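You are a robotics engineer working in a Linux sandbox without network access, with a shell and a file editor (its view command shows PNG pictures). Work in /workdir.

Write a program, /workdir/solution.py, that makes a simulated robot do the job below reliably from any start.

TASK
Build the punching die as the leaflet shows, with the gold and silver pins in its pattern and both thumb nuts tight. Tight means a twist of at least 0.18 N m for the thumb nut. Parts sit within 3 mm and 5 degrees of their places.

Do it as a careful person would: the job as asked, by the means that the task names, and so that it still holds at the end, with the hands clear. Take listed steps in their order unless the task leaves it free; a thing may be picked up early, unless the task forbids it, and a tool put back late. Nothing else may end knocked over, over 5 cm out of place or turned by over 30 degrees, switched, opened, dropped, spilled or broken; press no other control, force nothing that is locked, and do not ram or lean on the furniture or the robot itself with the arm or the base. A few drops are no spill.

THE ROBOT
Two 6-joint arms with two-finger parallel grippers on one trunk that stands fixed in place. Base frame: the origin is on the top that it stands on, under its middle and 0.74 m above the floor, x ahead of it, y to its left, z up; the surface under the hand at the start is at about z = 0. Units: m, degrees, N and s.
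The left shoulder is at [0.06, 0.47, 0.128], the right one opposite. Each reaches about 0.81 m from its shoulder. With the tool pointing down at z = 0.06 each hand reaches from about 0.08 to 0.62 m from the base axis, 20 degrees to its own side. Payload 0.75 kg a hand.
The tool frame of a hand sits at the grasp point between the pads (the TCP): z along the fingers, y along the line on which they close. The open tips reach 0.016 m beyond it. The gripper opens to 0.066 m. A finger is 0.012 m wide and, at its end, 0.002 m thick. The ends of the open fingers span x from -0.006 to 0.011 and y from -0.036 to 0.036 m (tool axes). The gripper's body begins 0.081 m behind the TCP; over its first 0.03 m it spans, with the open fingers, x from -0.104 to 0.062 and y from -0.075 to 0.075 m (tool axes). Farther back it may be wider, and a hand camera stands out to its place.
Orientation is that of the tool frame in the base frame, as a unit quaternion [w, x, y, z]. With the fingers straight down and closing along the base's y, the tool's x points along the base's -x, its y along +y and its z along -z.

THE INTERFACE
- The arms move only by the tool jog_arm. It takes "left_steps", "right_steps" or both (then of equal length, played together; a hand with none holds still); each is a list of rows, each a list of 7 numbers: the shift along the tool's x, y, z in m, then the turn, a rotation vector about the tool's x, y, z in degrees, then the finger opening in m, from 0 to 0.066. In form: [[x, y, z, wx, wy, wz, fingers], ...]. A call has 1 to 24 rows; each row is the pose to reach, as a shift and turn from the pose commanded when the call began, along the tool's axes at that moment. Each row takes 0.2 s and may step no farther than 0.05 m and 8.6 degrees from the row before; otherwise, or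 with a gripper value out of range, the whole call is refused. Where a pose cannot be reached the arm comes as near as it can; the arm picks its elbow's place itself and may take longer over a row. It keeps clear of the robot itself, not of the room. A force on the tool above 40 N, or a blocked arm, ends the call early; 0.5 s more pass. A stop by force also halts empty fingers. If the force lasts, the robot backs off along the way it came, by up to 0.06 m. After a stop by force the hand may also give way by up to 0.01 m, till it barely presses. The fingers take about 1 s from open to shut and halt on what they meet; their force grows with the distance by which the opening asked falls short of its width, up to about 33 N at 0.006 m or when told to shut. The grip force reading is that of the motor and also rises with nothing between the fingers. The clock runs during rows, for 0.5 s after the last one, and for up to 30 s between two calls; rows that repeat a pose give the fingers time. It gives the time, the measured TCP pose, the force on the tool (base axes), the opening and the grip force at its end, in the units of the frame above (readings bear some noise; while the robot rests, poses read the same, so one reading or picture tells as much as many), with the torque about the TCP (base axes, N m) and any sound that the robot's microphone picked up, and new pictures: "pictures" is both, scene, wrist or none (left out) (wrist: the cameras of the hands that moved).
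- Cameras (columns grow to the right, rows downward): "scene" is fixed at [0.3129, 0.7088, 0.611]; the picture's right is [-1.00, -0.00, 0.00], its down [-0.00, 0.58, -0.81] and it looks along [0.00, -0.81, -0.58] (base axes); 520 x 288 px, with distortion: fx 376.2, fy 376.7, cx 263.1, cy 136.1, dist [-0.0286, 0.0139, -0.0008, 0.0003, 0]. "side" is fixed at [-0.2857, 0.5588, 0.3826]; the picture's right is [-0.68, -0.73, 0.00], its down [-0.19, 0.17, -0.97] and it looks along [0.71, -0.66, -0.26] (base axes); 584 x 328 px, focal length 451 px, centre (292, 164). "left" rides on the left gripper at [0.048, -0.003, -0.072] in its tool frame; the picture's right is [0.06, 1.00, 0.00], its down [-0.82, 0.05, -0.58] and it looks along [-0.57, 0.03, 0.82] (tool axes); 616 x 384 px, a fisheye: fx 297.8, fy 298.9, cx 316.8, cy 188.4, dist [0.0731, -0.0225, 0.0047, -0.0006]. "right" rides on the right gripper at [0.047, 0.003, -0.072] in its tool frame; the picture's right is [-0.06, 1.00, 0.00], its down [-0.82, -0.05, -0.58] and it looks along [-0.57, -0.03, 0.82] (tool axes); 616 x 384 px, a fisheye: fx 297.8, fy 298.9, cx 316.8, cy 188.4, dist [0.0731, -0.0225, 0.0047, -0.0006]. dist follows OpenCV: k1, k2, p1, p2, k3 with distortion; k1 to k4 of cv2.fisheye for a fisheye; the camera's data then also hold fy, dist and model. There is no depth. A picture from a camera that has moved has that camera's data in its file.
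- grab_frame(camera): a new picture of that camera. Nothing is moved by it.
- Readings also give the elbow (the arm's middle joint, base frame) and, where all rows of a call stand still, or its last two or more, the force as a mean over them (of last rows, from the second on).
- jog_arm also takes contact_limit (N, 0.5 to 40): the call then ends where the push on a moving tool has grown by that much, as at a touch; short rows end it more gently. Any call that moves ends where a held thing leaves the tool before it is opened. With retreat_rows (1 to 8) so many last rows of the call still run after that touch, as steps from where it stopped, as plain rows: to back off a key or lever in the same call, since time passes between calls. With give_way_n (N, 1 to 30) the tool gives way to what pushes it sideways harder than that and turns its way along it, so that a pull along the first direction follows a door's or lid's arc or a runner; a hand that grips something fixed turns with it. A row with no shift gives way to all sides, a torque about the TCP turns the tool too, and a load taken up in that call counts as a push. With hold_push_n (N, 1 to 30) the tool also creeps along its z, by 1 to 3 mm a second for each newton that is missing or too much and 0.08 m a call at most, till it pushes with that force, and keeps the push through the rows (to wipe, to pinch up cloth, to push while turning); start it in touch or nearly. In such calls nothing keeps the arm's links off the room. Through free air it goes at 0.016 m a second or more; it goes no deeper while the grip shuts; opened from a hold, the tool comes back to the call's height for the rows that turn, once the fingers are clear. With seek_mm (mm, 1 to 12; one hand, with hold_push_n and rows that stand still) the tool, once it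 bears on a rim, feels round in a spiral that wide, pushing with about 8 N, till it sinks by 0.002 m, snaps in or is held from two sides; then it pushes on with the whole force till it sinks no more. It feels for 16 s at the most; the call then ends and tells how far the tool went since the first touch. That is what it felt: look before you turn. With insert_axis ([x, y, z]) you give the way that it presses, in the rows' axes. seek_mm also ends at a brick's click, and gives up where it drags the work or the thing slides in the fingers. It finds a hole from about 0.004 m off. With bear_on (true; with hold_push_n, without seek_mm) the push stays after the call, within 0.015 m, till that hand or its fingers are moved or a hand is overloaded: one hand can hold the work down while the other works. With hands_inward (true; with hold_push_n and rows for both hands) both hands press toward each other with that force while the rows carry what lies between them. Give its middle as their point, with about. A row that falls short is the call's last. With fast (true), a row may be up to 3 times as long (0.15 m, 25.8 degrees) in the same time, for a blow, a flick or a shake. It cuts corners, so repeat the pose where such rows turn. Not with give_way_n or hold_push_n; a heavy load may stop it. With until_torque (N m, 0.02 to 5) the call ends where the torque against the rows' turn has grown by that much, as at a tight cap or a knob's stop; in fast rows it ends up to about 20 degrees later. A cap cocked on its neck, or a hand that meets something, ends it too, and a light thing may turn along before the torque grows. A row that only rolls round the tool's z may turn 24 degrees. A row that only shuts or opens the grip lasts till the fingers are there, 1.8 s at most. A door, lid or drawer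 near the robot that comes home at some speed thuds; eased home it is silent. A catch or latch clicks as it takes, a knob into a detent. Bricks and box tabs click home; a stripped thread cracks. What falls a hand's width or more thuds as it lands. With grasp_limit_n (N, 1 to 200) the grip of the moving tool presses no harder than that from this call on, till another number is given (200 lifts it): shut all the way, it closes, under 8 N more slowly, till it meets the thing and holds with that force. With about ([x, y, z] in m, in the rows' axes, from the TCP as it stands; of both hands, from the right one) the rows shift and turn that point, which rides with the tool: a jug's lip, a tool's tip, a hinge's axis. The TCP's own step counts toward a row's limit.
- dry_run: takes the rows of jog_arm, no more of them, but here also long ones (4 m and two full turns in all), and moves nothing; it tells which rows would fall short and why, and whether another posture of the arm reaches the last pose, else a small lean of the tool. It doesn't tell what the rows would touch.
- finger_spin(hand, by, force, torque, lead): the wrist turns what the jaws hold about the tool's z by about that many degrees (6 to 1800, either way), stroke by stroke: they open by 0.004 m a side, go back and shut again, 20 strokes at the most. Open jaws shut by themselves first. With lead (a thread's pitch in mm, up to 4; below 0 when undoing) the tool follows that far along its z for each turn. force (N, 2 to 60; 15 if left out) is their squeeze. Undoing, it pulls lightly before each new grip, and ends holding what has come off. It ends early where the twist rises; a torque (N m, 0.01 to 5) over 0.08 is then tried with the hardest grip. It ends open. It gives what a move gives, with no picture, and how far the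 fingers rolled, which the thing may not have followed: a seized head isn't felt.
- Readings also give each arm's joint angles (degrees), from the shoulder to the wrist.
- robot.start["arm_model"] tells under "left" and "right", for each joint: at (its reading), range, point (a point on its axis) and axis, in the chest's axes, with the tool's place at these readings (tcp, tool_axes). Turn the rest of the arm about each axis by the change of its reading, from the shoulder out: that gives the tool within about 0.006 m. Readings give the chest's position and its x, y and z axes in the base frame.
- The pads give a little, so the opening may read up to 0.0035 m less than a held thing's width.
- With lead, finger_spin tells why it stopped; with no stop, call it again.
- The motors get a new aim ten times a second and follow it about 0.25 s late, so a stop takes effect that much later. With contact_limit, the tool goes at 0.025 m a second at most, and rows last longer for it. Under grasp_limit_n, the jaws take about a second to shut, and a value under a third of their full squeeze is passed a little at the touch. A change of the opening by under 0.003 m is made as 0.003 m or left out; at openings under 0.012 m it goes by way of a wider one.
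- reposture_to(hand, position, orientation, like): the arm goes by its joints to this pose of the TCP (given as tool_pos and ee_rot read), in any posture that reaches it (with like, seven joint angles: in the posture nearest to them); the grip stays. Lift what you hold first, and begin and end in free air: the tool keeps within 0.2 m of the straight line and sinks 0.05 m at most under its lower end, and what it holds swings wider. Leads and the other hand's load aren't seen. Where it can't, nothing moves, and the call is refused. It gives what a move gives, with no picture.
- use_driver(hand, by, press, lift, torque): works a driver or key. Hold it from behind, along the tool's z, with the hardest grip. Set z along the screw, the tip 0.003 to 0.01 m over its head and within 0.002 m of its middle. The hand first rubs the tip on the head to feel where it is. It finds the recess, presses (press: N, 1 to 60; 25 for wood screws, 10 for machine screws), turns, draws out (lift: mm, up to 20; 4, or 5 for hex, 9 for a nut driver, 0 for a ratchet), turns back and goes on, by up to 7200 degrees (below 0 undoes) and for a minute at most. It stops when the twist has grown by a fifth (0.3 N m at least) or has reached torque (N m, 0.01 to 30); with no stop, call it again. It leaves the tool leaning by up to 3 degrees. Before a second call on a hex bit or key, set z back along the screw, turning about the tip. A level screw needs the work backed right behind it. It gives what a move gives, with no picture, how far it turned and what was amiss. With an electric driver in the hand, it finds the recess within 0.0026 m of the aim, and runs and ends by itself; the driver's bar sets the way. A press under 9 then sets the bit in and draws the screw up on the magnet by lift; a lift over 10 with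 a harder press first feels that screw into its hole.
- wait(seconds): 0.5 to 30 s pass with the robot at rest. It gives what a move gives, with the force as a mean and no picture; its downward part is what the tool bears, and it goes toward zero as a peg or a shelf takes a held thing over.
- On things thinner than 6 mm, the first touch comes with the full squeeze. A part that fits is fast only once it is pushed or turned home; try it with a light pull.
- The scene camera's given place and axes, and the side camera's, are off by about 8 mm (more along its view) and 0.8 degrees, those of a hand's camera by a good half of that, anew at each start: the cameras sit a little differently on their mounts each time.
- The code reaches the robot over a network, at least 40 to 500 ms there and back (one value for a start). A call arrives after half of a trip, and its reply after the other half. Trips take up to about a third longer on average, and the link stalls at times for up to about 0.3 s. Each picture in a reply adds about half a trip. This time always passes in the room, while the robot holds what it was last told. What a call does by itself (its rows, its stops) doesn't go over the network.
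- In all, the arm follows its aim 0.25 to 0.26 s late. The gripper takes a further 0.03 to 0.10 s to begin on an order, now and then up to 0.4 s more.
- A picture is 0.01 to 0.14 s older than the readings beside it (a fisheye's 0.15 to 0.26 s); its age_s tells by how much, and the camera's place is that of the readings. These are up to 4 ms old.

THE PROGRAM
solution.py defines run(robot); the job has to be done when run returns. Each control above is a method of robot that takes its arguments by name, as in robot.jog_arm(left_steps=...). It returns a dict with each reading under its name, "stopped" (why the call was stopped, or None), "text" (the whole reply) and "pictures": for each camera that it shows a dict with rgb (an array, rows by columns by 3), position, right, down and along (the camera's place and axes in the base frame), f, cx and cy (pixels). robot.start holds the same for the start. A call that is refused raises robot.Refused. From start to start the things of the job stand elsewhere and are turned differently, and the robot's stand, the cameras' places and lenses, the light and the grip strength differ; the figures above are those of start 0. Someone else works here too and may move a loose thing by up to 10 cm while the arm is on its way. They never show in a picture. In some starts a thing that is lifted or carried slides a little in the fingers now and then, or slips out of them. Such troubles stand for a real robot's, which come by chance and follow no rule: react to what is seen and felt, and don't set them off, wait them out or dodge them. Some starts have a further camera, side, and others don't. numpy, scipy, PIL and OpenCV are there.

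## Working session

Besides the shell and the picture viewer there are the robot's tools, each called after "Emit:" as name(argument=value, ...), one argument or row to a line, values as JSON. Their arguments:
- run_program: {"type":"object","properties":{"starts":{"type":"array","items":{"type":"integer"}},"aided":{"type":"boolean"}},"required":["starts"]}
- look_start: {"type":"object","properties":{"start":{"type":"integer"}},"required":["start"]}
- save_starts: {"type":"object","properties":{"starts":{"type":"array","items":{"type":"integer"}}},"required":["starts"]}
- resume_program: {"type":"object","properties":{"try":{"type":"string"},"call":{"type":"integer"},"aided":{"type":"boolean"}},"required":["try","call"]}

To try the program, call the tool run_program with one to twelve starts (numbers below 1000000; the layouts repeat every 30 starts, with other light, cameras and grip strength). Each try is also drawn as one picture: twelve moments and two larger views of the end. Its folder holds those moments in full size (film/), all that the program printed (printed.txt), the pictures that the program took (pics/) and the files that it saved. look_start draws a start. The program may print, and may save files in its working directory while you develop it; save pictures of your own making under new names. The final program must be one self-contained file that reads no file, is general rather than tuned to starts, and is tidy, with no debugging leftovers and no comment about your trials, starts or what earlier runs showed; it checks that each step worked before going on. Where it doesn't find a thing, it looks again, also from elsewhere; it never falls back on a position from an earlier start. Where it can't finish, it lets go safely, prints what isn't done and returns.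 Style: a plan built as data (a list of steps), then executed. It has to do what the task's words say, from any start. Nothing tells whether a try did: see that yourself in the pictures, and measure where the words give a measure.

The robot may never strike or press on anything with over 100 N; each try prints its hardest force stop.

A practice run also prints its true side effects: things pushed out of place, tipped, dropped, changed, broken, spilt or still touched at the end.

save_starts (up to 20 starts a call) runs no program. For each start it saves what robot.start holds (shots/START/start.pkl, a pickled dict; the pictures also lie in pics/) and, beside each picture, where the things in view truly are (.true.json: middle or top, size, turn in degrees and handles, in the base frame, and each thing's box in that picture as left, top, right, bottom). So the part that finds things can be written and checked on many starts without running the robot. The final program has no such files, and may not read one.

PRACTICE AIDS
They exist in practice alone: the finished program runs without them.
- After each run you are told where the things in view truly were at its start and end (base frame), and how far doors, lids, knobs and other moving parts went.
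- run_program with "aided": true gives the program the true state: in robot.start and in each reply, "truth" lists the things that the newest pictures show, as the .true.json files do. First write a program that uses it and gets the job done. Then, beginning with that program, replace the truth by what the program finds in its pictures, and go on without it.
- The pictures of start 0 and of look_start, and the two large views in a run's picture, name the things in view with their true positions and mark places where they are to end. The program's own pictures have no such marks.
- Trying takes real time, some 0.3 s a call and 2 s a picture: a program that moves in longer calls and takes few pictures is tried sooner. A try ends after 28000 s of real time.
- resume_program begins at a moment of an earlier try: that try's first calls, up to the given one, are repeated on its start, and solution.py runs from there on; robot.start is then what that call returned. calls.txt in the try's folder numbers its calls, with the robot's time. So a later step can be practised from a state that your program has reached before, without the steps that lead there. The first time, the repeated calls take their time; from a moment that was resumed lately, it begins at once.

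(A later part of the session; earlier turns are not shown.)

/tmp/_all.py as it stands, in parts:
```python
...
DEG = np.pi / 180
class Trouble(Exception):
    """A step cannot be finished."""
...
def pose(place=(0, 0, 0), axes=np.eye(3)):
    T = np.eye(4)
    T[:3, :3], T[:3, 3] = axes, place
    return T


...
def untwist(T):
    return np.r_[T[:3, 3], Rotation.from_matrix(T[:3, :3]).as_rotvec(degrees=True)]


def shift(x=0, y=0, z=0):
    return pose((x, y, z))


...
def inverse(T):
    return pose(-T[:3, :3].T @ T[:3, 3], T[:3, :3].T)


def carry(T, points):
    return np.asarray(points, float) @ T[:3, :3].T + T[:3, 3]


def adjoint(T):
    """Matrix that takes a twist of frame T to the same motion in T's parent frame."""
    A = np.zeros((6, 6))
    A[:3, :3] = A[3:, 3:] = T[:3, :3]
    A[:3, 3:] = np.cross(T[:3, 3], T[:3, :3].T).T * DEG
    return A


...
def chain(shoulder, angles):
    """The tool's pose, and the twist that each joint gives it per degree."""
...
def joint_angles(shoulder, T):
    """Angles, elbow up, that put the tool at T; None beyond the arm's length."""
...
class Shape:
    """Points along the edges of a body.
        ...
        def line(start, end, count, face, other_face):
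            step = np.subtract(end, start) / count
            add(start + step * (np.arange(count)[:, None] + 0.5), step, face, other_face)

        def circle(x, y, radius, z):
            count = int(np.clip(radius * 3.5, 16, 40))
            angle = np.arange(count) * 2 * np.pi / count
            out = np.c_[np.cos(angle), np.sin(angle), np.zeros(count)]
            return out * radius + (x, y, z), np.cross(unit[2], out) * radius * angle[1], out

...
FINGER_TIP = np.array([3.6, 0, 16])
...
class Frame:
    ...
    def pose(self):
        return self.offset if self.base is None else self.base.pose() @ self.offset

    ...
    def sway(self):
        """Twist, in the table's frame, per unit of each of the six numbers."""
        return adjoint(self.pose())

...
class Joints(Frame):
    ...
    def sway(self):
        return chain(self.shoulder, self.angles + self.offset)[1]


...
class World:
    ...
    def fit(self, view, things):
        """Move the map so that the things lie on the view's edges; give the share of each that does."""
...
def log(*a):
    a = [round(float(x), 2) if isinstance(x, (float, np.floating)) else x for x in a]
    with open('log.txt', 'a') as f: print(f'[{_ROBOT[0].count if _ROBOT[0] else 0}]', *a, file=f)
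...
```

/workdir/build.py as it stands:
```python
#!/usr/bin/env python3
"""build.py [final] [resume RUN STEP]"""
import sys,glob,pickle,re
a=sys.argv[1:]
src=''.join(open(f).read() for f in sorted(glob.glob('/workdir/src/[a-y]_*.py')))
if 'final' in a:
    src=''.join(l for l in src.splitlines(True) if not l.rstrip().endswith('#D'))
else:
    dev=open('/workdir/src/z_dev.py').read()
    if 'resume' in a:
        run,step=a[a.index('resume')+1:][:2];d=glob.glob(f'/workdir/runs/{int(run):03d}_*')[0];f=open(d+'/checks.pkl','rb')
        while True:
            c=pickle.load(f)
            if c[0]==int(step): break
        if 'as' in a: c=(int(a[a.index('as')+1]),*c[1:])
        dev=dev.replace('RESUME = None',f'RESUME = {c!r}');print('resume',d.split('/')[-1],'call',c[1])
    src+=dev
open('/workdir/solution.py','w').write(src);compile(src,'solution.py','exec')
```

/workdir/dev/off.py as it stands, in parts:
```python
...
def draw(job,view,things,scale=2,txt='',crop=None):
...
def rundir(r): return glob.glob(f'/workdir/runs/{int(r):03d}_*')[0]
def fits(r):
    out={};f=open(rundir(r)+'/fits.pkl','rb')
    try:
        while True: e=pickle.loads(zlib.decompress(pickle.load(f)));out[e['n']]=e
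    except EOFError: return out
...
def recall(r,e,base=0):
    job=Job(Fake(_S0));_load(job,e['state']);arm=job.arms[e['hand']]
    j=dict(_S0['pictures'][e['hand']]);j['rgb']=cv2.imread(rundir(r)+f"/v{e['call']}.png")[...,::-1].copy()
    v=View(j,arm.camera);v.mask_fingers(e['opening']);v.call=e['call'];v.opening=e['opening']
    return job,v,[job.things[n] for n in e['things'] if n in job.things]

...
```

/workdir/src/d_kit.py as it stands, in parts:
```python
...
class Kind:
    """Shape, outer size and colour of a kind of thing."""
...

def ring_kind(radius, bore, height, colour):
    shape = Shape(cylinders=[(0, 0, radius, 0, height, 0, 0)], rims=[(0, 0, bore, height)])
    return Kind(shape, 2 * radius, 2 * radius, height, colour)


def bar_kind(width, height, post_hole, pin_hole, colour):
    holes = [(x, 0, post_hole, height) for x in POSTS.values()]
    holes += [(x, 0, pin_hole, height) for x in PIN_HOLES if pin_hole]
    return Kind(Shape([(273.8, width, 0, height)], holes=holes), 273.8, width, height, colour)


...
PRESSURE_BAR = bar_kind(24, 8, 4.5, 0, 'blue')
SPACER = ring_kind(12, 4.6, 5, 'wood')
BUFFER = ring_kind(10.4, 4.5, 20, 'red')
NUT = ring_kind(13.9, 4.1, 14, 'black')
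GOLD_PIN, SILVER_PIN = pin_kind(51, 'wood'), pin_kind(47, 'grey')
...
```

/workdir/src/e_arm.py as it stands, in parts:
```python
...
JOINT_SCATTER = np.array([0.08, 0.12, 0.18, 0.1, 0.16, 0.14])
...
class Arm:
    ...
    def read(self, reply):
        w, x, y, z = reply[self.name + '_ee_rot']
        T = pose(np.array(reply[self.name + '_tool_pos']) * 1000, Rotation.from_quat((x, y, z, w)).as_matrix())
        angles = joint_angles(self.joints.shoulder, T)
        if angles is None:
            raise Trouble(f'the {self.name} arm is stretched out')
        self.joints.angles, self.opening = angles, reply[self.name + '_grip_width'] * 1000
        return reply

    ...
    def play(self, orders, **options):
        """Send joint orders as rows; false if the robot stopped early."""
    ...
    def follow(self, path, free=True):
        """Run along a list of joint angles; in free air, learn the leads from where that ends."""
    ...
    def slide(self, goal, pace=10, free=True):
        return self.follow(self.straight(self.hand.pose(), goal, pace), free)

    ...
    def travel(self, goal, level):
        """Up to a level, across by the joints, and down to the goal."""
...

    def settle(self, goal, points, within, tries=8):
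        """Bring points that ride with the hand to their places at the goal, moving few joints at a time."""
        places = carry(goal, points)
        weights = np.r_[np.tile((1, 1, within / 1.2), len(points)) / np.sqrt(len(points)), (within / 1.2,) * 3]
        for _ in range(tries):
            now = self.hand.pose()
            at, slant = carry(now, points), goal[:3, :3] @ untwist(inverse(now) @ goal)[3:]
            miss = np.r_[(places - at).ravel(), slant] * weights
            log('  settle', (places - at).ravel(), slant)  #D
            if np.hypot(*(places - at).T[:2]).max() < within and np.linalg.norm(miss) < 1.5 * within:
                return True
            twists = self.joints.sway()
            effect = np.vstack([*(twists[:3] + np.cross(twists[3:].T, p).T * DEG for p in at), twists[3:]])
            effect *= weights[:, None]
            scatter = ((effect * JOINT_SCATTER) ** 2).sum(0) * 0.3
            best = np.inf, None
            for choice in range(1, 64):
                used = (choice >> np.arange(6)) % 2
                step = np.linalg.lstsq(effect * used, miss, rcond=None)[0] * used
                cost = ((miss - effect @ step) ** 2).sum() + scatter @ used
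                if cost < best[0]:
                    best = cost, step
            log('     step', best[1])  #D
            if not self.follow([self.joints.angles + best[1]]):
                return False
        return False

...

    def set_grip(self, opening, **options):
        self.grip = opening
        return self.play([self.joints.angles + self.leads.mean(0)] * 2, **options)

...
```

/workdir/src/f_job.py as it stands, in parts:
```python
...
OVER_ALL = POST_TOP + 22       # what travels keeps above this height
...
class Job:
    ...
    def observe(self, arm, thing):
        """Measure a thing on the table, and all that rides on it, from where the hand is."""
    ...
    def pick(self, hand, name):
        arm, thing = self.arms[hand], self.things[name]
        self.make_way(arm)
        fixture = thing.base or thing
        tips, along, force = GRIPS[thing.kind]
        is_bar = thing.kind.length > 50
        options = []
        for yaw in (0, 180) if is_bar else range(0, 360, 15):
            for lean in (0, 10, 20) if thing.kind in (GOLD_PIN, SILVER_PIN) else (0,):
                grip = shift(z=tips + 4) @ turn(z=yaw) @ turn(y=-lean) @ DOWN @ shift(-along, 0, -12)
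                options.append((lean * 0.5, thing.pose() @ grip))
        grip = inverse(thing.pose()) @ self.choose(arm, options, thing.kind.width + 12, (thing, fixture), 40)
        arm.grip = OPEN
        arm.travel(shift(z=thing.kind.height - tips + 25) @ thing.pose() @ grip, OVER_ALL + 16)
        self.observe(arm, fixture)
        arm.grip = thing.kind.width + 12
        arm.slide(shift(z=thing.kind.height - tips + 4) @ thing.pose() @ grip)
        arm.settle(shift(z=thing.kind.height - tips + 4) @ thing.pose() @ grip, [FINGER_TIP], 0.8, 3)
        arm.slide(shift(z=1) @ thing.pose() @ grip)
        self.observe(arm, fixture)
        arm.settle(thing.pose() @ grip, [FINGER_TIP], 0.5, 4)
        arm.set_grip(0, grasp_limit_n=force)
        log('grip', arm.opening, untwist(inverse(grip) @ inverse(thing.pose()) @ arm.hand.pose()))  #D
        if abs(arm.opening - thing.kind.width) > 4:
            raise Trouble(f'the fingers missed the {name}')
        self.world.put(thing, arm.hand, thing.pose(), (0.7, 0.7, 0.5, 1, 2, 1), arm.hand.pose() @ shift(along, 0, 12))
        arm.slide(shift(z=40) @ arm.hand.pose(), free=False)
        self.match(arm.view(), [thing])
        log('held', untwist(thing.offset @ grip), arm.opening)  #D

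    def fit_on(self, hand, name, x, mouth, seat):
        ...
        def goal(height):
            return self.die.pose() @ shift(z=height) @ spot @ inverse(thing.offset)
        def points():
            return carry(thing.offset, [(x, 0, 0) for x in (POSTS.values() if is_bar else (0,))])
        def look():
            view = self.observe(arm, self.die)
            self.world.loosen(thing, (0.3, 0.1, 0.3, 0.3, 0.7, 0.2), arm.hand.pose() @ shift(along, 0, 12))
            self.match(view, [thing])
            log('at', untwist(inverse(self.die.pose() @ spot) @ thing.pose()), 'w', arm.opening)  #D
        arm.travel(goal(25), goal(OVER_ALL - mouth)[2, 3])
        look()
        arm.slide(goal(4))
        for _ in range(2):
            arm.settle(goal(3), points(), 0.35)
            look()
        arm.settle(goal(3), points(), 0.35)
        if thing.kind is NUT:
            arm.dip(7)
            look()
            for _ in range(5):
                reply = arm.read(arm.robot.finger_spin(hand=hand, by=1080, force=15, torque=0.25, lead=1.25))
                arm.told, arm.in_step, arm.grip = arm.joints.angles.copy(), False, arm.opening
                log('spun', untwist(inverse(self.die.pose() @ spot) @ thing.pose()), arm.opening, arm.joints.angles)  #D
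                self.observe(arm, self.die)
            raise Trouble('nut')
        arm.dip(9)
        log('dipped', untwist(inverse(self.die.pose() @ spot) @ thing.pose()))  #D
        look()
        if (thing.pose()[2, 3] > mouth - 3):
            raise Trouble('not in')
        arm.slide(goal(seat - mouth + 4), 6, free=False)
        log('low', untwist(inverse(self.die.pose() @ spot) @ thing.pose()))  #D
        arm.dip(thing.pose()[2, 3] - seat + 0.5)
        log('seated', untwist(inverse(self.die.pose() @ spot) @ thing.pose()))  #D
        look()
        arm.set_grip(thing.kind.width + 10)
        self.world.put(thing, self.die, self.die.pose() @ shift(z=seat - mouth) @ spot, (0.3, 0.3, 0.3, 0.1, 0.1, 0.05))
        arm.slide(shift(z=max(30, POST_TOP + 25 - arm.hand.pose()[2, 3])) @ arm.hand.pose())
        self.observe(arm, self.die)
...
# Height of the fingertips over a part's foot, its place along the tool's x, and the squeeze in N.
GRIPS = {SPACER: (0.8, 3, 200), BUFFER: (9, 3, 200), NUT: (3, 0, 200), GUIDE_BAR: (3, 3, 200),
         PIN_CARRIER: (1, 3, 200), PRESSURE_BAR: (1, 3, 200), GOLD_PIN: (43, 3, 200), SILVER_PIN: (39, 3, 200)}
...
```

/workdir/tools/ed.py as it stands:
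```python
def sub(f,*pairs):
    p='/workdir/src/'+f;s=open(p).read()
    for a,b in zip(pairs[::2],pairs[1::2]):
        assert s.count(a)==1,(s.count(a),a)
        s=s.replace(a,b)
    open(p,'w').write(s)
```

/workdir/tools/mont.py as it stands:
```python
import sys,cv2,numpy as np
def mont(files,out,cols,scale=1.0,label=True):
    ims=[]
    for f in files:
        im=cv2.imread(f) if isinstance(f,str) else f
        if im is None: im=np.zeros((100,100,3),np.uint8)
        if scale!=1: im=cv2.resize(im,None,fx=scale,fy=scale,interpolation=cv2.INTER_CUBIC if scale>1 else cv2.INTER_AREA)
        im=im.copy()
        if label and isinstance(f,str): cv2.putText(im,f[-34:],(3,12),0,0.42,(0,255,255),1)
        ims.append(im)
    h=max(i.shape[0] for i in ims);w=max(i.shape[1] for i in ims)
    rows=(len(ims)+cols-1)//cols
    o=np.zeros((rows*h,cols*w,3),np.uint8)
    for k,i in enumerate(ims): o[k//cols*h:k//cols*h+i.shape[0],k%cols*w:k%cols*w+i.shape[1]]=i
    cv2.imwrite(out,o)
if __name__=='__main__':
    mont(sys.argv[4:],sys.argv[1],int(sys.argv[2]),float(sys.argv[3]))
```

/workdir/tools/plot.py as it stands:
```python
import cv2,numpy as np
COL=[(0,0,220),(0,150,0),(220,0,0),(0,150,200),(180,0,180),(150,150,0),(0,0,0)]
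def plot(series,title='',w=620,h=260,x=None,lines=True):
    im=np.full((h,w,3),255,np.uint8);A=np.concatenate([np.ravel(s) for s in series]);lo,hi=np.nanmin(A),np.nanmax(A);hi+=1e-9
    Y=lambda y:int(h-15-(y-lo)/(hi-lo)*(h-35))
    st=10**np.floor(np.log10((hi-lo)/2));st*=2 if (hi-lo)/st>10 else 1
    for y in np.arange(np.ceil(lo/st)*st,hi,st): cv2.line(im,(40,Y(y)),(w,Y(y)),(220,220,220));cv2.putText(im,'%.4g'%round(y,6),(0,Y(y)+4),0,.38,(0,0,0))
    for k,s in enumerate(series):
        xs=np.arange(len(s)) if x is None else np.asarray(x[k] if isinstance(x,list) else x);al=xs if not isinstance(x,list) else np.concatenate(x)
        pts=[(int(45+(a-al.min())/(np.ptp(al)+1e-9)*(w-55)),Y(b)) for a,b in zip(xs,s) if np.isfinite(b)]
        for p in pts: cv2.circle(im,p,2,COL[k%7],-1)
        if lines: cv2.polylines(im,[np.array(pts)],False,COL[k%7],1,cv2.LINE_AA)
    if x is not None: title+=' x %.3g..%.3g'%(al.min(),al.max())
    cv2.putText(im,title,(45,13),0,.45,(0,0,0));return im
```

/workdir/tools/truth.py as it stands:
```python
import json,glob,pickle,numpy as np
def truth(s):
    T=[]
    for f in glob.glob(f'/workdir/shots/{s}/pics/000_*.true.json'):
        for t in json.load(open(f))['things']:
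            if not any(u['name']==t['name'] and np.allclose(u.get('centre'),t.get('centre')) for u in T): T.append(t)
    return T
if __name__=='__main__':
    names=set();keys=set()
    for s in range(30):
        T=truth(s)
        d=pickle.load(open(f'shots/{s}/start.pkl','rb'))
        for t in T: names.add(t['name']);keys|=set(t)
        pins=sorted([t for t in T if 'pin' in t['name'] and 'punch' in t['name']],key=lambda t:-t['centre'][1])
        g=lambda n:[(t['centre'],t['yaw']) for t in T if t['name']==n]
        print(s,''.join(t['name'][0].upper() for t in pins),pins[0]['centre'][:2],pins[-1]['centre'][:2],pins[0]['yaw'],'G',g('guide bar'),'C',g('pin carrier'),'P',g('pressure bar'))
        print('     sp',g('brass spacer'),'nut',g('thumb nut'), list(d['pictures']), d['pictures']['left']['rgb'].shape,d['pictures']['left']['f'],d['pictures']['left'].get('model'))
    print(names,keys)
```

View /workdir/v/m1.png

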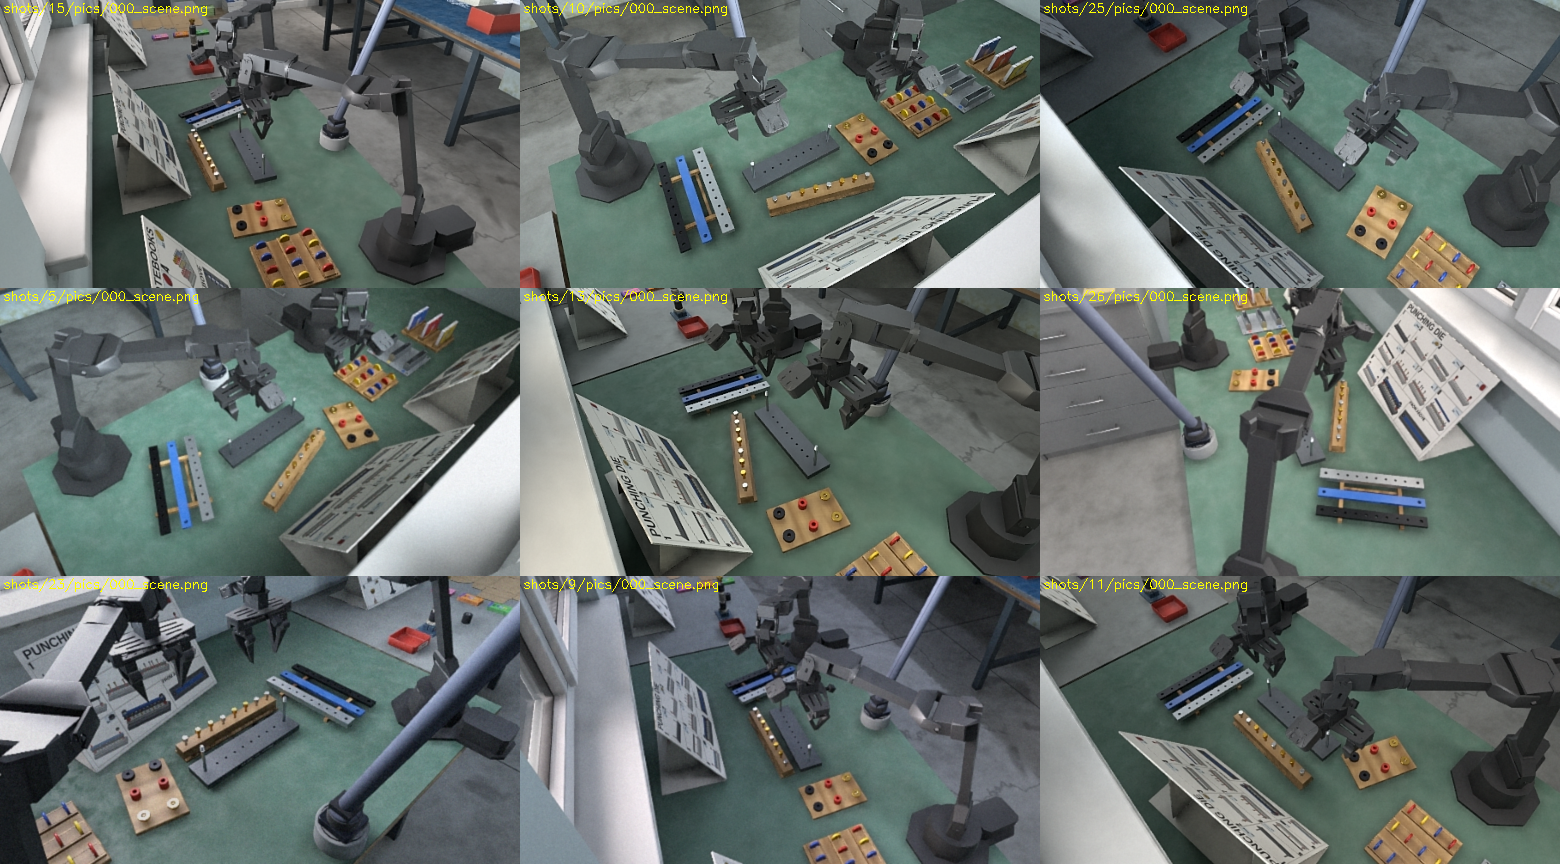

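```bash
cd /workdir && python3 - <<'E'
import sys;sys.path.insert(0,'tools')
from ed import sub
sub('d_kit.py',
"""def ring_kind(radius, bore, height, colour):
    shape = Shape(cylinders=[(0, 0, radius, 0, height, 0, 0)], rims=[(0, 0, bore, height)])
""","""def ring_kind(radius, bore, height, chamfer, colour, hub=0):
    shape = Shape(cylinders=[(0, 0, radius, hub, height, chamfer, chamfer)], rims=[(0, 0, bore, height - chamfer)])
""",
"ring_kind(12, 4.6, 5, 'wood')","ring_kind(12.55, 4.6, 5, 0.65, 'wood')",
"ring_kind(10.4, 4.5, 20, 'red')","ring_kind(10.55, 4.55, 20, 1, 'red')",
"ring_kind(13.9, 4.1, 14, 'black')","ring_kind(13.8, 4.2, 14, 0, 'black', hub=4.3)",
"    return Kind(Shape([(273.8, width, 0, height)], holes=holes), 273.8, width, height, colour)",
"    shape = Shape([(273.8, width, 0, height)], **{'rims' if colour == 'black' else 'holes': holes})\n    return Kind(shape, 273.8, width, height, colour)")
sub('e_arm.py',
"""        w, x, y, z = reply[self.name + '_ee_rot']
        T = pose(np.array(reply[self.name + '_tool_pos']) * 1000, Rotation.from_quat((x, y, z, w)).as_matrix())
        angles = joint_angles(self.joints.shoulder, T)
        if angles is None:
            raise Trouble(f'the {self.name} arm is stretched out')
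        self.joints.angles, self.opening = angles, reply[self.name + '_grip_width'] * 1000
""","""        \"\"\"Take in a reply; the tool's pose refines the coarse joint readings.\"\"\"
        axes = Rotation.from_quat(np.roll(reply[self.name + '_ee_rot'], -1)).as_matrix()
        tool = pose(np.array(reply[self.name + '_tool_pos']) * 1000, axes)
        angles = np.delete(reply[self.name + '_joint angles'], 2) * (-self.side, 1, 1, -self.side, 1, -self.side)
        T, twists = chain(self.joints.shoulder, angles)
        effect, miss = adjoint(inverse(T)) @ twists, untwist(inverse(T) @ tool)
        self.joints.angles = angles + np.linalg.solve(effect.T @ effect + 2 * np.eye(6), effect.T @ miss)
        self.opening = reply[self.name + '_grip_width'] * 1000
        if np.abs(miss).max() > 3: log('BAD READ', miss)  #D
""")
s=open('src/e_arm.py').read()
a=s.index("    def settle(");b=s.index("    def set_grip")
s=s[:a]+'''    def aim(self, goal, points, within, hover=3, tries=12):
        """Hover so that a dip takes points that ride with the hand to their places at the goal."""
        places, spin = carry(goal, points), len(points) > 1
        weights = np.r_[np.tile((1, 1, within), len(points)) / np.sqrt(len(points)), within * np.array([.7, .7, .1])]
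        for _ in range(tries):
            now, twists = self.hand.pose(), self.joints.sway()
            at, slant = carry(now, points), goal[:3, :3] @ untwist(inverse(now) @ goal)[3:]
            effect = np.vstack([*(twists[:3] + np.cross(twists[3:].T, p).T * DEG for p in at), twists[3:]])
            miss = np.r_[(places - at).ravel(), slant]
            fall, height = -effect[2:-3:3].mean(0), -miss[2:-3:3].mean()
            miss, effect = miss - effect[:, 1] * height / fall[1], effect - np.outer(effect[:, 1], fall / fall[1])
            log('  aim', miss, height)  #D
            miss, effect = miss * weights, effect * weights[:, None]
            if np.linalg.norm(miss[:-3]) < within and np.linalg.norm(miss) < 1.5 * within and height > hover / 2:
                return True
            scatter, best = ((effect * JOINT_SCATTER) ** 2).sum(0) * 0.3, (np.inf, None)
            for used in np.indices((2, 1, 2, 2, 2, 2)).reshape(6, -1).T:
                step = np.linalg.solve((effect * used).T @ (effect * used) + 0.02 * np.eye(6), used * (miss @ effect))
                best = min(best, (((miss - effect @ step) ** 2).sum() + scatter @ used, step), key=lambda b: b[0])
            step = best[1]
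            if not hover / 2 < height - fall @ step < hover * 2:
                step[1] = (height - fall @ step - hover) / fall[1]
            log('     step', step)  #D
            if not self.follow([self.joints.angles + step]):
                return False
        return False

    def dip(self, depth, push=3):
        """Lower the hand by the shoulder alone: the other joints stay stuck, so it does not stray.

        Gives what is left of the depth. A hand that is held up is told to go push mm farther.
        """
        twists, start = self.joints.sway(), self.joints.angles
        fall = -(twists[:3, 1] + np.cross(twists[3:, 1], self.hand.pose()[:3, 3]) * DEG)[2]
        order, order[1] = start + self.leads.mean(0), start[1] + self.leads[1, 1]
        told = np.linspace(0, depth, int(depth / 3) + 2)[1:]
        while self.play([order + np.eye(6)[1] * part / fall for part in (*told, told[-1])]):
            left = depth - (self.joints.angles - start) @ -self.lift_rates(twists)
            log('  dip', depth, 'told', told[-1], 'left', left)  #D
            if left < 0.6 or told[-1] >= depth + push:
                return left
            told = [min(told[-1] + left, depth + push)]
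        return depth

    def lift_rates(self, twists):
        return (twists[:3] + np.cross(twists[3:].T, self.hand.pose()[:3, 3]).T * DEG)[2]

'''+s[b:]
s=s.replace("        order, order[1] = start + self.leads.mean(0), start[1] + self.leads[1, 1]\n","        order = start + self.leads.mean(0)\n        order[1] = start[1] + self.leads[1, 1]\n")
open('src/e_arm.py','w').write(s)
sub('f_job.py',
"""        arm.settle(shift(z=thing.kind.height - tips + 4) @ thing.pose() @ grip, [FINGER_TIP], 0.8, 3)
        arm.slide(shift(z=1) @ thing.pose() @ grip)
        self.observe(arm, fixture)
        arm.settle(thing.pose() @ grip, [FINGER_TIP], 0.5, 4)
""","""        self.observe(arm, fixture)
        arm.aim(thing.pose() @ grip, [FINGER_TIP + (x, 0, 0) for x in ((-30, 30) if is_bar else (0,))], 0.6, thing.kind.height - tips + 4, 5)
        arm.dip((arm.hand.pose() - thing.pose() @ grip)[2, 3])
        self.observe(arm, fixture)
""",
"""        for _ in range(2):
            arm.settle(goal(3), points(), 0.35)
            look()
        arm.settle(goal(3), points(), 0.35)
""","""        arm.aim(goal(0), points(), 0.6)
        look()
        arm.aim(goal(0), points(), 0.3)
""",
"            arm.dip(7)\n","            arm.dip(thing.pose()[2, 3] - mouth + 4)\n",
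"""        arm.dip(9)
        log('dipped', untwist(inverse(self.die.pose() @ spot) @ thing.pose()))  #D
        look()
        if (thing.pose()[2, 3] > mouth - 3):
            raise Trouble('not in')
""","""        for attempt in range(4):
            left = arm.dip(thing.pose()[2, 3] - mouth + 5)
            log('dipped', untwist(inverse(self.die.pose() @ spot) @ thing.pose()))  #D
            look()
            if thing.pose()[2, 3] < mouth - 3:
                break
            arm.slide(goal(4))
            look()
            arm.aim(goal(0), points(), 0.25)
        else:
            raise Trouble('not in')
""",
"""        arm.travel(goal(25), goal(OVER_ALL - mouth)[2, 3])
        look()
        arm.slide(goal(4))
""","""        arm.travel(self.die.pose() @ shift(y=-45 * is_bar) @ inverse(self.die.pose()) @ goal(20), goal(OVER_ALL - mouth)[2, 3])
        look(True)
        arm.slide(goal(4))
""",
"""        def look():
            view = self.observe(arm, self.die)
""","""        def look(at_die=not is_bar):
            view = self.observe(arm, self.die) if at_die else arm.view()
""",
"NUT: (3, 0, 200)","NUT: (5, 0, 200)")
E
./build.py resume 14 25
```

```text
resume 014_start10 call 267
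```

Emit:
resume_program(
  try="014_start10",
  call=267,
)

```text
start 10: the program ran to its end; ended at 824 s after 240 calls; force stops 0; side effects: die pin4 is still touched; picture: runs/016_start10/film.png
truly, at the start (base frame, m): guide bar middle [0.268, -0.259, 0.019], turned -6.0 degrees; pin carrier middle [0.257, -0.366, 0.016], turned -6.0 degrees; pressure bar middle [0.263, -0.314, 0.016], turned -6.0 degrees; long punch pin middle [0.453, 0.07, 0.032], turned -105.0 degrees; short punch pin middle [0.462, 0.105, 0.03], turned -105.0 degrees; long punch pin middle [0.444, 0.035, 0.032], turned -105.0 degrees; short punch pin middle [0.435, 0.0, 0.03], turned -105.0 degrees; short punch pin middle [0.407, -0.104, 0.03], turned -105.0 degrees; long punch pin middle [0.425, -0.035, 0.032], turned -105.0 degrees; short punch pin middle [0.398, -0.139, 0.03], turned -105.0 degrees; long punch pin middle [0.416, -0.069, 0.032], turned -105.0 degrees; brass spacer middle [0.281, 0.241, 0.021], turned -90.0 degrees; urethane buffer middle [0.341, 0.241, 0.02], turned -90.0 degrees; brass spacer middle [0.281, 0.181, 0.021], turned -90.0 degrees; urethane buffer middle [0.341, 0.181, 0.02], turned -90.0 degrees; thumb nut middle [0.401, 0.241, 0.017], turned 90.0 degrees
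truly, at the end (base frame, m): guide bar middle [0.298, -0.024, 0.03], turned 90.0 degrees; pin carrier middle [0.298, -0.024, 0.061], turned 90.0 degrees; pressure bar middle [0.263, -0.314, 0.016], turned -6.0 degrees; long punch pin middle [0.298, 0.065, 0.05], turned -120.0 degrees; short punch pin middle [0.461, 0.104, 0.03], turned -105.0 degrees; long punch pin middle [0.297, 0.014, 0.05], turned -119.0 degrees; short punch pin middle [0.434, -0.001, 0.03], turned -105.0 degrees; short punch pin middle [0.299, -0.036, 0.093], turned -89.0 degrees; long punch pin middle [0.298, -0.063, 0.05], turned -91.0 degrees; short punch pin middle [0.397, -0.14, 0.03], turned -105.0 degrees; long punch pin middle [0.297, -0.114, 0.05], turned -89.0 degrees; urethane buffer middle [0.297, 0.098, 0.047], turned -103.0 degrees; brass spacer middle [0.297, -0.147, 0.021], turned -121.0 degrees; urethane buffer middle [0.297, -0.147, 0.047], turned -134.0 degrees; thumb nut middle [0.401, 0.241, 0.017], turned 90.0 degrees; thumb nut middle [0.401, 0.181, 0.017], turned 90.0 degrees
failed at 34 ('fit_on', 'right', 'pin 7', np.float64(-12.7), 65, 28) Trouble('not in')
```

```bash
cd /workdir && grep -vE '     step|  aim|  dip ' runs/016_start10/log.txt | awk '/STEP 26/,/STEP 28/' | cut -c1-150;  grep -vE '     step' runs/016_start10/log.txt | awk '/STEP 33/,0' | cut -c1-150 | head -90
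```

```text
[285] STEP 26 ('fit_on', 'left', 'pin 2', np.float64(88.89999999999999), 65, 24) t 497.3 real 30.33
[285] choose 29.07 [-60.34  19.67  91.82  -0.24  57.81  -3.41] room 0.35
[287]  fit#5 die:0.83 guide bar:0.58 pin carrier:0.69 prior 0.9 n 335
[287]  fit#6 pin 2:0.89 prior 0.6 n 114
[287] at [ 0.39 -0.39 18.59 -0.04 -0.01  0.06] w 11.8
[292]  fit#7 die:0.84 guide bar:0.77 pin carrier:0.85 left buffer:0.50 prior 0.7 n 309
[292]  fit#8 pin 2:0.85 prior 0.6 n 114
[292] at [-0.49 -0.28  4.39  0.01  0.12  0.89] w 11.8
[294] dipped [ 0.03  0.68 -5.07  0.97 -0.47  0.86]
[295]  fit#9 die:0.82 guide bar:0.83 pin carrier:0.84 left buffer:0.67 prior 0.6 n 270
[295]  fit#10 pin 2:0.88 prior 0.7 n 101
[295] at [ 0.56  0.98 -6.2   1.11 -0.86  0.84] w 11.8
[296] low [  0.63   0.44 -36.44   0.25  -0.07   0.09]
[300] seated [  0.69   1.   -40.47   0.66  -0.31   0.13]
[301]  fit#11 die:0.84 guide bar:0.87 pin carrier:0.70 left buffer:0.80 prior 2.4 n 233
[301]  fit#12 pin 2:0.76 prior 0.7 n 65
[301] at [  0.88   0.75 -40.93   0.04  -0.17   0.23] w 11.8
[304]  fit#13 die:0.85 guide bar:0.75 pin carrier:0.86 left buffer:0.60 pin 2:0.79 prior 1.2 n 348
[304] STEP 27 ('pick', 'left', 'pin 3') t 526.8 real 80.8
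[304] choose 5.2 [-48.8   42.36  56.52  -0.62  69.61  -6.15] room 12.67
[306]  fit#14 rack:0.89 pin 1:0.76 pin 3:0.76 pin 4:0.78 prior 1.3 n 478
[308]  fit#15 rack:0.95 pin 1:0.85 pin 3:0.86 pin 4:0.43 prior 1.0 n 431
[311]  fit#16 rack:0.95 pin 1:0.82 pin 3:0.90 prior 1.0 n 422
[312] grip 11.8 [ 0.19 -0.04 -2.43  0.04  0.78 -0.03]
[314]  fit#17 pin 3:0.74 prior 2.3 n 114
[314] held [-1.59  0.01  1.81 -0.23 -0.71  0.06] 11.8
[314] STEP 28 ('fit_on', 'left', 'pin 3', np.float64(38.099999999999994), 65, 24) t 543.2 real 96.14
[431] STEP 33 ('pick', 'right', 'pin 7') t 720.6 real 305.97
[431] choose 0.07 [46.58 33.92 72.02  0.43 73.32  2.07] room 17.94
[433]  fit#61 rack:0.89 pin 1:0.86 pin 4:0.85 pin 7:0.79 pin 8:0.75 prior 1.1 n 602
[435]  fit#62 rack:0.93 pin 7:0.89 pin 8:0.79 prior 1.0 n 210
[435]   aim [ 1.36  2.29  0.    1.08 -0.97  0.14] 10.5
[436]   aim [ 1.02 -0.35  0.    0.32 -0.83  0.15] 10.22
[437]   aim [ 0.12 -1.36  0.    0.04 -0.57  0.18] 9.99
[438]   aim [ 0.2  -0.96  0.    0.1  -0.55  0.14] 9.69
[439]   aim [ 0.85  1.2   0.    0.6  -0.79 -0.25] 9.74
[441]   dip 9.94 told 9.94 left -2.69
[442]  fit#63 rack:0.94 pin 7:0.85 pin 8:0.82 prior 1.0 n 204
[443] grip 11.8 [ 0.95 -0.8   2.8  -0.01  1.21  0.04]
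[445]  fit#64 pin 7:0.80 prior 3.2 n 109
[445] held [-2.34 -0.04 -2.29 -0.23  4.78 -0.03] 11.8
[445] STEP 34 ('fit_on', 'right', 'pin 7', np.float64(-12.7), 65, 28) t 741.7 real 324.82
[445] choose 33.37 [61.53 26.95 80.23  0.06 67.27  2.48] room -1.1
[447]  fit#65 die:0.95 guide bar:0.37 pin carrier:0.70 pin 5:0.69 prior 2.2 n 252
[447]  fit#66 pin 7:0.75 prior 0.3 n 109
[447] at [-1.47  0.21 16.76 -0.53  0.1  -0.08] w 11.8
[448]   aim [ 0.21  0.39 -0.    0.64 -0.22  0.01] 3.76
[449]  fit#67 die:0.93 guide bar:0.32 pin carrier:0.72 pin 5:0.72 prior 1.1 n 232
[449]  fit#68 pin 7:0.73 prior 0.4 n 109
[449] at [-0.01 -0.21  3.19 -0.21  0.23  0.  ] w 11.8
[449]   aim [-0.03  0.35  0.    0.56  0.04 -0.  ] 3.19
[450]   aim [ 0.32  1.2   0.    0.74 -0.03  0.66] 2.92
[451]   aim [ 0.16  1.17  0.    0.71 -0.06  1.29] 3.01
[452]   aim [ 0.93  0.28  0.    0.51 -0.23  1.3 ] 3.11
[453]   aim [ 0.82  0.    0.    0.44 -0.22  1.31] 3.29
[454]   aim [-1.76 -0.02  0.    0.48  0.32  1.26] 3.3
[455]   aim [-0.29 -0.1   0.    0.43  0.01  1.29] 3.48
[456]   aim [ 0.1   0.43  0.    0.56 -0.09  1.69] 3.59
[457]   aim [-0.17  0.12  0.    0.55 -0.03  2.06] 3.8
[458]   dip 8.83 told 8.83 left 4.47
[459]   dip 8.83 told 11.83 left 4.35
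[459] dipped [ 0.1  -0.18 -0.67  0.05  0.61 -2.05]
[460]  fit#69 die:0.95 guide bar:0.04 pin carrier:0.74 pin 5:0.69 prior 1.3 n 235
[460]  fit#70 pin 7:0.79 prior 0.9 n 109
[460] at [-0.17 -0.17 -0.62  0.32  1.33 -2.08] w 11.8
[462]  fit#71 die:0.95 guide bar:0.33 pin carrier:0.70 pin 5:0.74 prior 0.6 n 234
[462]  fit#72 pin 7:0.81 prior 0.3 n 109
[462] at [-0.16 -0.45  5.64 -0.07  0.11 -0.03] w 11.8
[462]   aim [-0.14  0.74  0.    0.69 -0.25  0.03] 5.64
[463]   aim [ 0.68 -0.4   0.    0.4  -0.46  0.11] 6.13
[464]   aim [-0.52  0.63  0.    0.65 -0.14 -0.01] 2.37
[465]   aim [ 0.51  0.06  0.    0.52 -0.46  0.01] 2.47
[466]   aim [ 0.24 -0.39  0.    0.39 -0.4   0.02] 2.46
[467]   aim [ 0.24 -0.29  0.    0.4  -0.4   0.02] 2.46
[468]   aim [ 0.15 -0.29  0.    0.39 -0.42  0.04] 2.55
[469]   aim [ 0.09 -0.03  0.    0.45 -0.36 -0.96] 2.74
[470]   dip 7.78 told 7.78 left 4.4
[471]   dip 7.78 told 10.78 left 4.4
[471] dipped [-0.27  0.3  -0.62  0.42  0.61  0.98]
[472]  fit#73 die:0.94 guide bar:0.30 pin carrier:0.66 pin 5:0.69 prior 1.1 n 220
[472]  fit#74 pin 7:0.80 prior 0.4 n 109
[472] at [-0.35  0.2  -0.72  0.23  0.52  0.97] w 11.8
[474]  fit#75 die:0.94 guide bar:0.55 pin carrier:0.71 pin 5:0.73 prior 0.4 n 230
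[474]  fit#76 pin 7:0.80 prior 0.3 n 109
[474] at [-0.1  -0.8   4.44 -0.14  0.04  0.22] w 11.8
[474]   aim [-0.55  0.56  0.    0.49 -0.11 -0.22] 4.44
[475]   aim [ 0.32  0.78  0.    0.63 -0.62 -0.02] 6.63
[476]   aim [ 0.01  0.48  0.    0.54 -0.62  0.19] 3.06
[477]   aim [-0.28  0.36  0.    0.53 -0.61  1.08] 3.25
[478]   aim [-0.49  0.11  0.    0.5  -0.61  1.19] 3.56
[479]   aim [-0.58  0.12 -0.    0.5  -0.61  1.2 ] 3.95
[480]   aim [-0.68  0.02  0.    0.49 -0.61  1.2 ] 4.14
[481]   aim [-0.69 -0.09  0.    0.51 -0.61  1.19] 4.34
[482]   aim [ 0.68  0.37  0.    0.55 -1.02  0.65] 4.37
[483]   aim [ 0.48  0.26  0.    0.53 -1.01  0.65] 4.56
[484]   aim [ 0.02  0.51  0.    0.59 -0.95 -0.28] 5.05
[485]   aim [-0.27  0.49  0.    0.57 -0.97  0.53] 5.34
[487]   dip 10.47 told 10.47 left 4.42
[488]   dip 10.47 told 13.47 left 4.32
[488] dipped [ 0.53 -1.22 -0.71  0.9   0.44 -0.56]
[489]  fit#77 die:0.95 guide bar:0.63 pin carrier:0.67 pin 5:0.73 prior 1.0 n 228
[489]  fit#78 pin 7:0.71 prior 0.8 n 109
[489] at [ 0.1  -0.92 -0.57  1.05  0.87 -0.57] w 11.8
[491]  fit#79 die:0.95 guide bar:0.53 pin carrier:0.69 pin 5:0.74 prior 0.7 n 235
[491]  fit#80 pin 7:0.70 prior 0.5 n 109
[491] at [-0.16 -0.8   6.1  -0.03 -0.32  0.12] w 11.8
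[491]   aim [-0.46  0.77  0.    0.3  -0.31 -0.12] 6.1
[492]   aim [ 0.73 -0.39  0.    0.01 -0.51 -0.1 ] 3.49
[493]   aim [-1.1   0.5   0.    0.05 -0.06 -0.07] 2.59
[494]   aim [-0.05 -0.42  0.   -0.31 -0.22 -0.06] 1.09
[495]   aim [-0.05 -0.26  0.   -0.28 -0.2  -0.37] 3.67
[496]   aim [-0.46 -0.66  0.   -0.39 -0.08 -0.83] 3.77
[497]   aim [-0.06  0.06  0.   -0.24 -0.2  -0.55] 3.88
[498]   dip 8.91 told 8.91 left 4.53
[499]   dip 8.91 told 11.91 left 4.51
[499] dipped [ 0.13 -0.17 -0.51  0.2  -0.21  0.55]
[500]  fit#81 die:0.96 guide bar:0.27 pin carrier:0.73 pin 5:0.74 prior 0.5 n 225
```

```bash
cd /workdir && cat > /tmp/a.py <<'E'
exec(open('/workdir/dev/off.py').read())
F=fits(16);ims=[]
for n in (63,64,66,68,70,74):
    job,v,th=recall(16,F[n]);sh=job.world.fit(v,th)
    if n>64: th=th+[job.things['pin carrier']]
    im=draw(job,v,th,4,str(n),(255,55,375,205))
    ims.append(im)
mont(ims,'/workdir/v/m1.png',3)
E
python3 /tmp/a.py
```

```text
(no output)
```

View /workdir/v/m1.png

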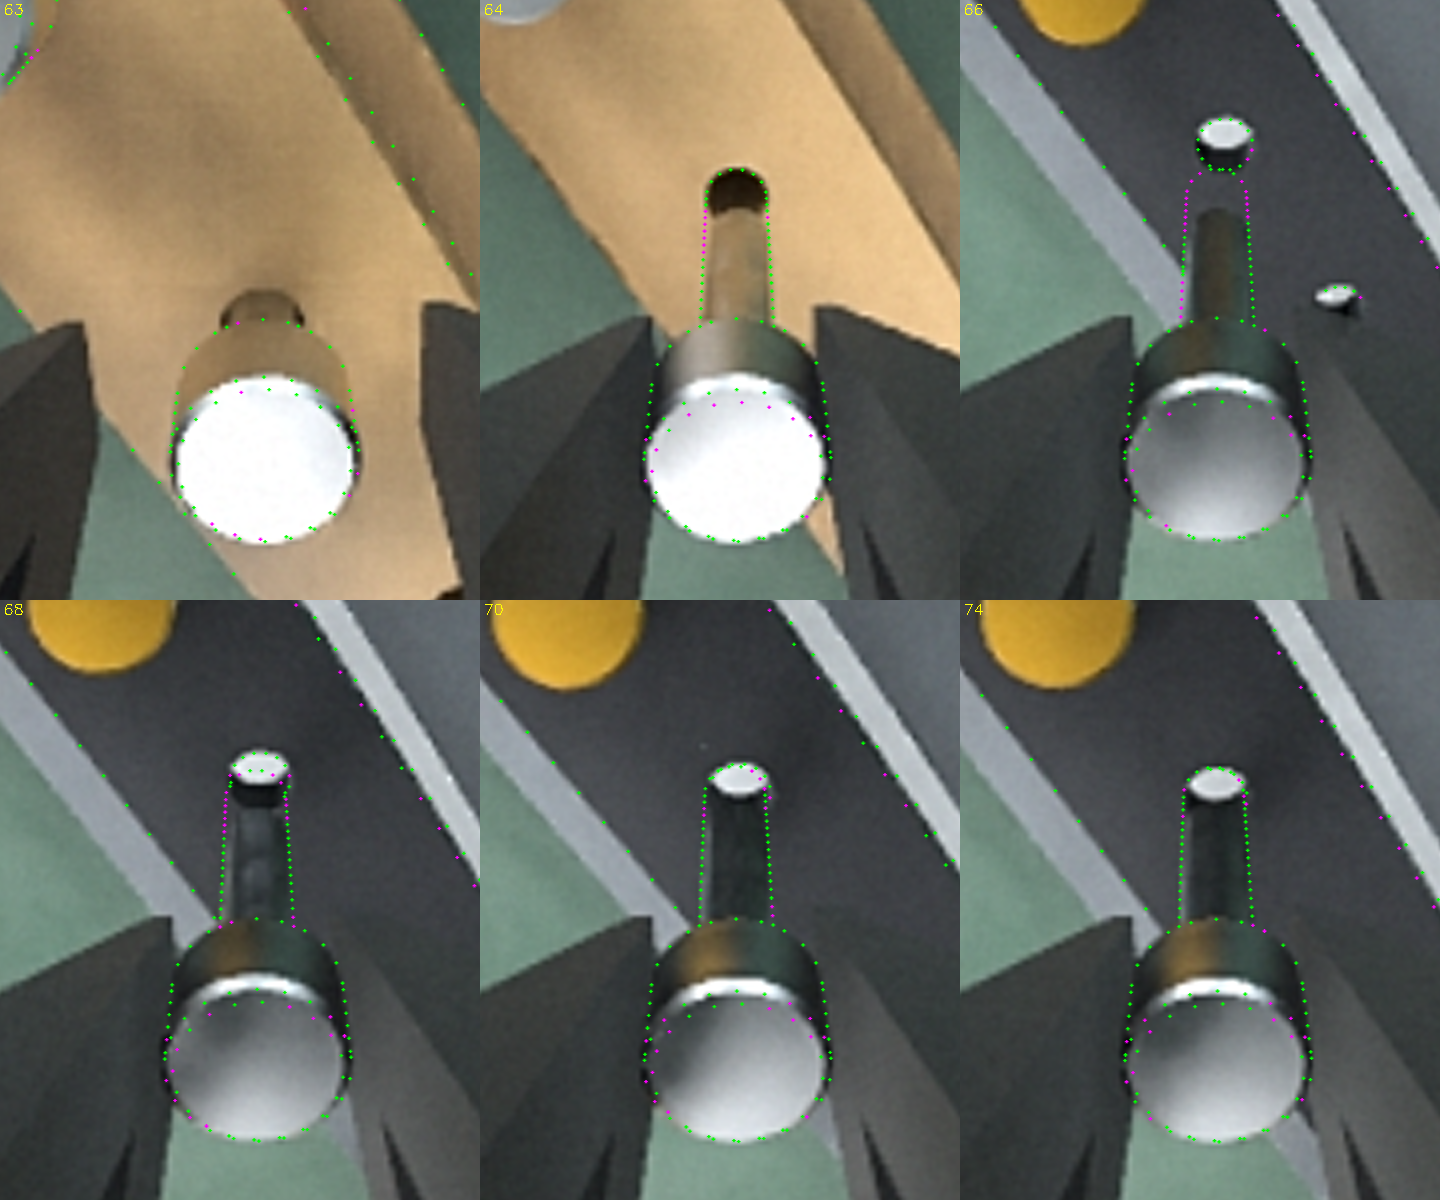

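```bash
cd /workdir && cat > dev/resp.py <<'E'
exec(open('/workdir/dev/off.py').read())
M=[m for r in sys.argv[1:] for m in pickle.load(open(rundir(r)+'/moves.pkl','rb')) if m.get('free')]
M=[m for m in M if len(m['rows'])<=2]
print(len(M))
ims=[]
for j in range(6):
    im=np.full((440,500,3),255,np.uint8);c,sx=((0,1),(-1.2,2.2),(-.3,1.2),(0,1),(0,1),(0,1))[j]
    f=lambda x,y:(int(250+(x-c)/sx*240),int(220-y*260))
    for k in np.arange(-4,4,.25): cv2.line(im,f(k,-1),f(k,1),(235,235,235) if k%1 else (180,180,180));cv2.line(im,f(-5,k),f(5,k),(235,235,235) if k else (180,180,180))
    for m in M: cv2.circle(im,f((m['rows'][-1]-m['before'])[j],(m['after']-m['before'])[j]),2,(255,0,0) if m['hand']=='left' else (0,0,255),-1)
    cv2.putText(im,f'j{j} grid .25',(5,15),0,.6,0);ims.append(im)
mont(ims,'/workdir/v/m1.png',3)
for h in('left','right'): print([m for m in M if m['hand']==h][-1]['leads'])
E
python3 dev/resp.py 16
```

```text
104
[[-0.08 -2.81 -0.79 -0.01 -0.35 -0.12]
 [ 0.19 -0.34  0.14  0.06  0.09  0.08]]
[[-0.13 -2.54 -0.65 -0.04 -0.15 -0.  ]
 [ 0.1  -0.15 -0.22  0.09  0.19  0.16]]
```

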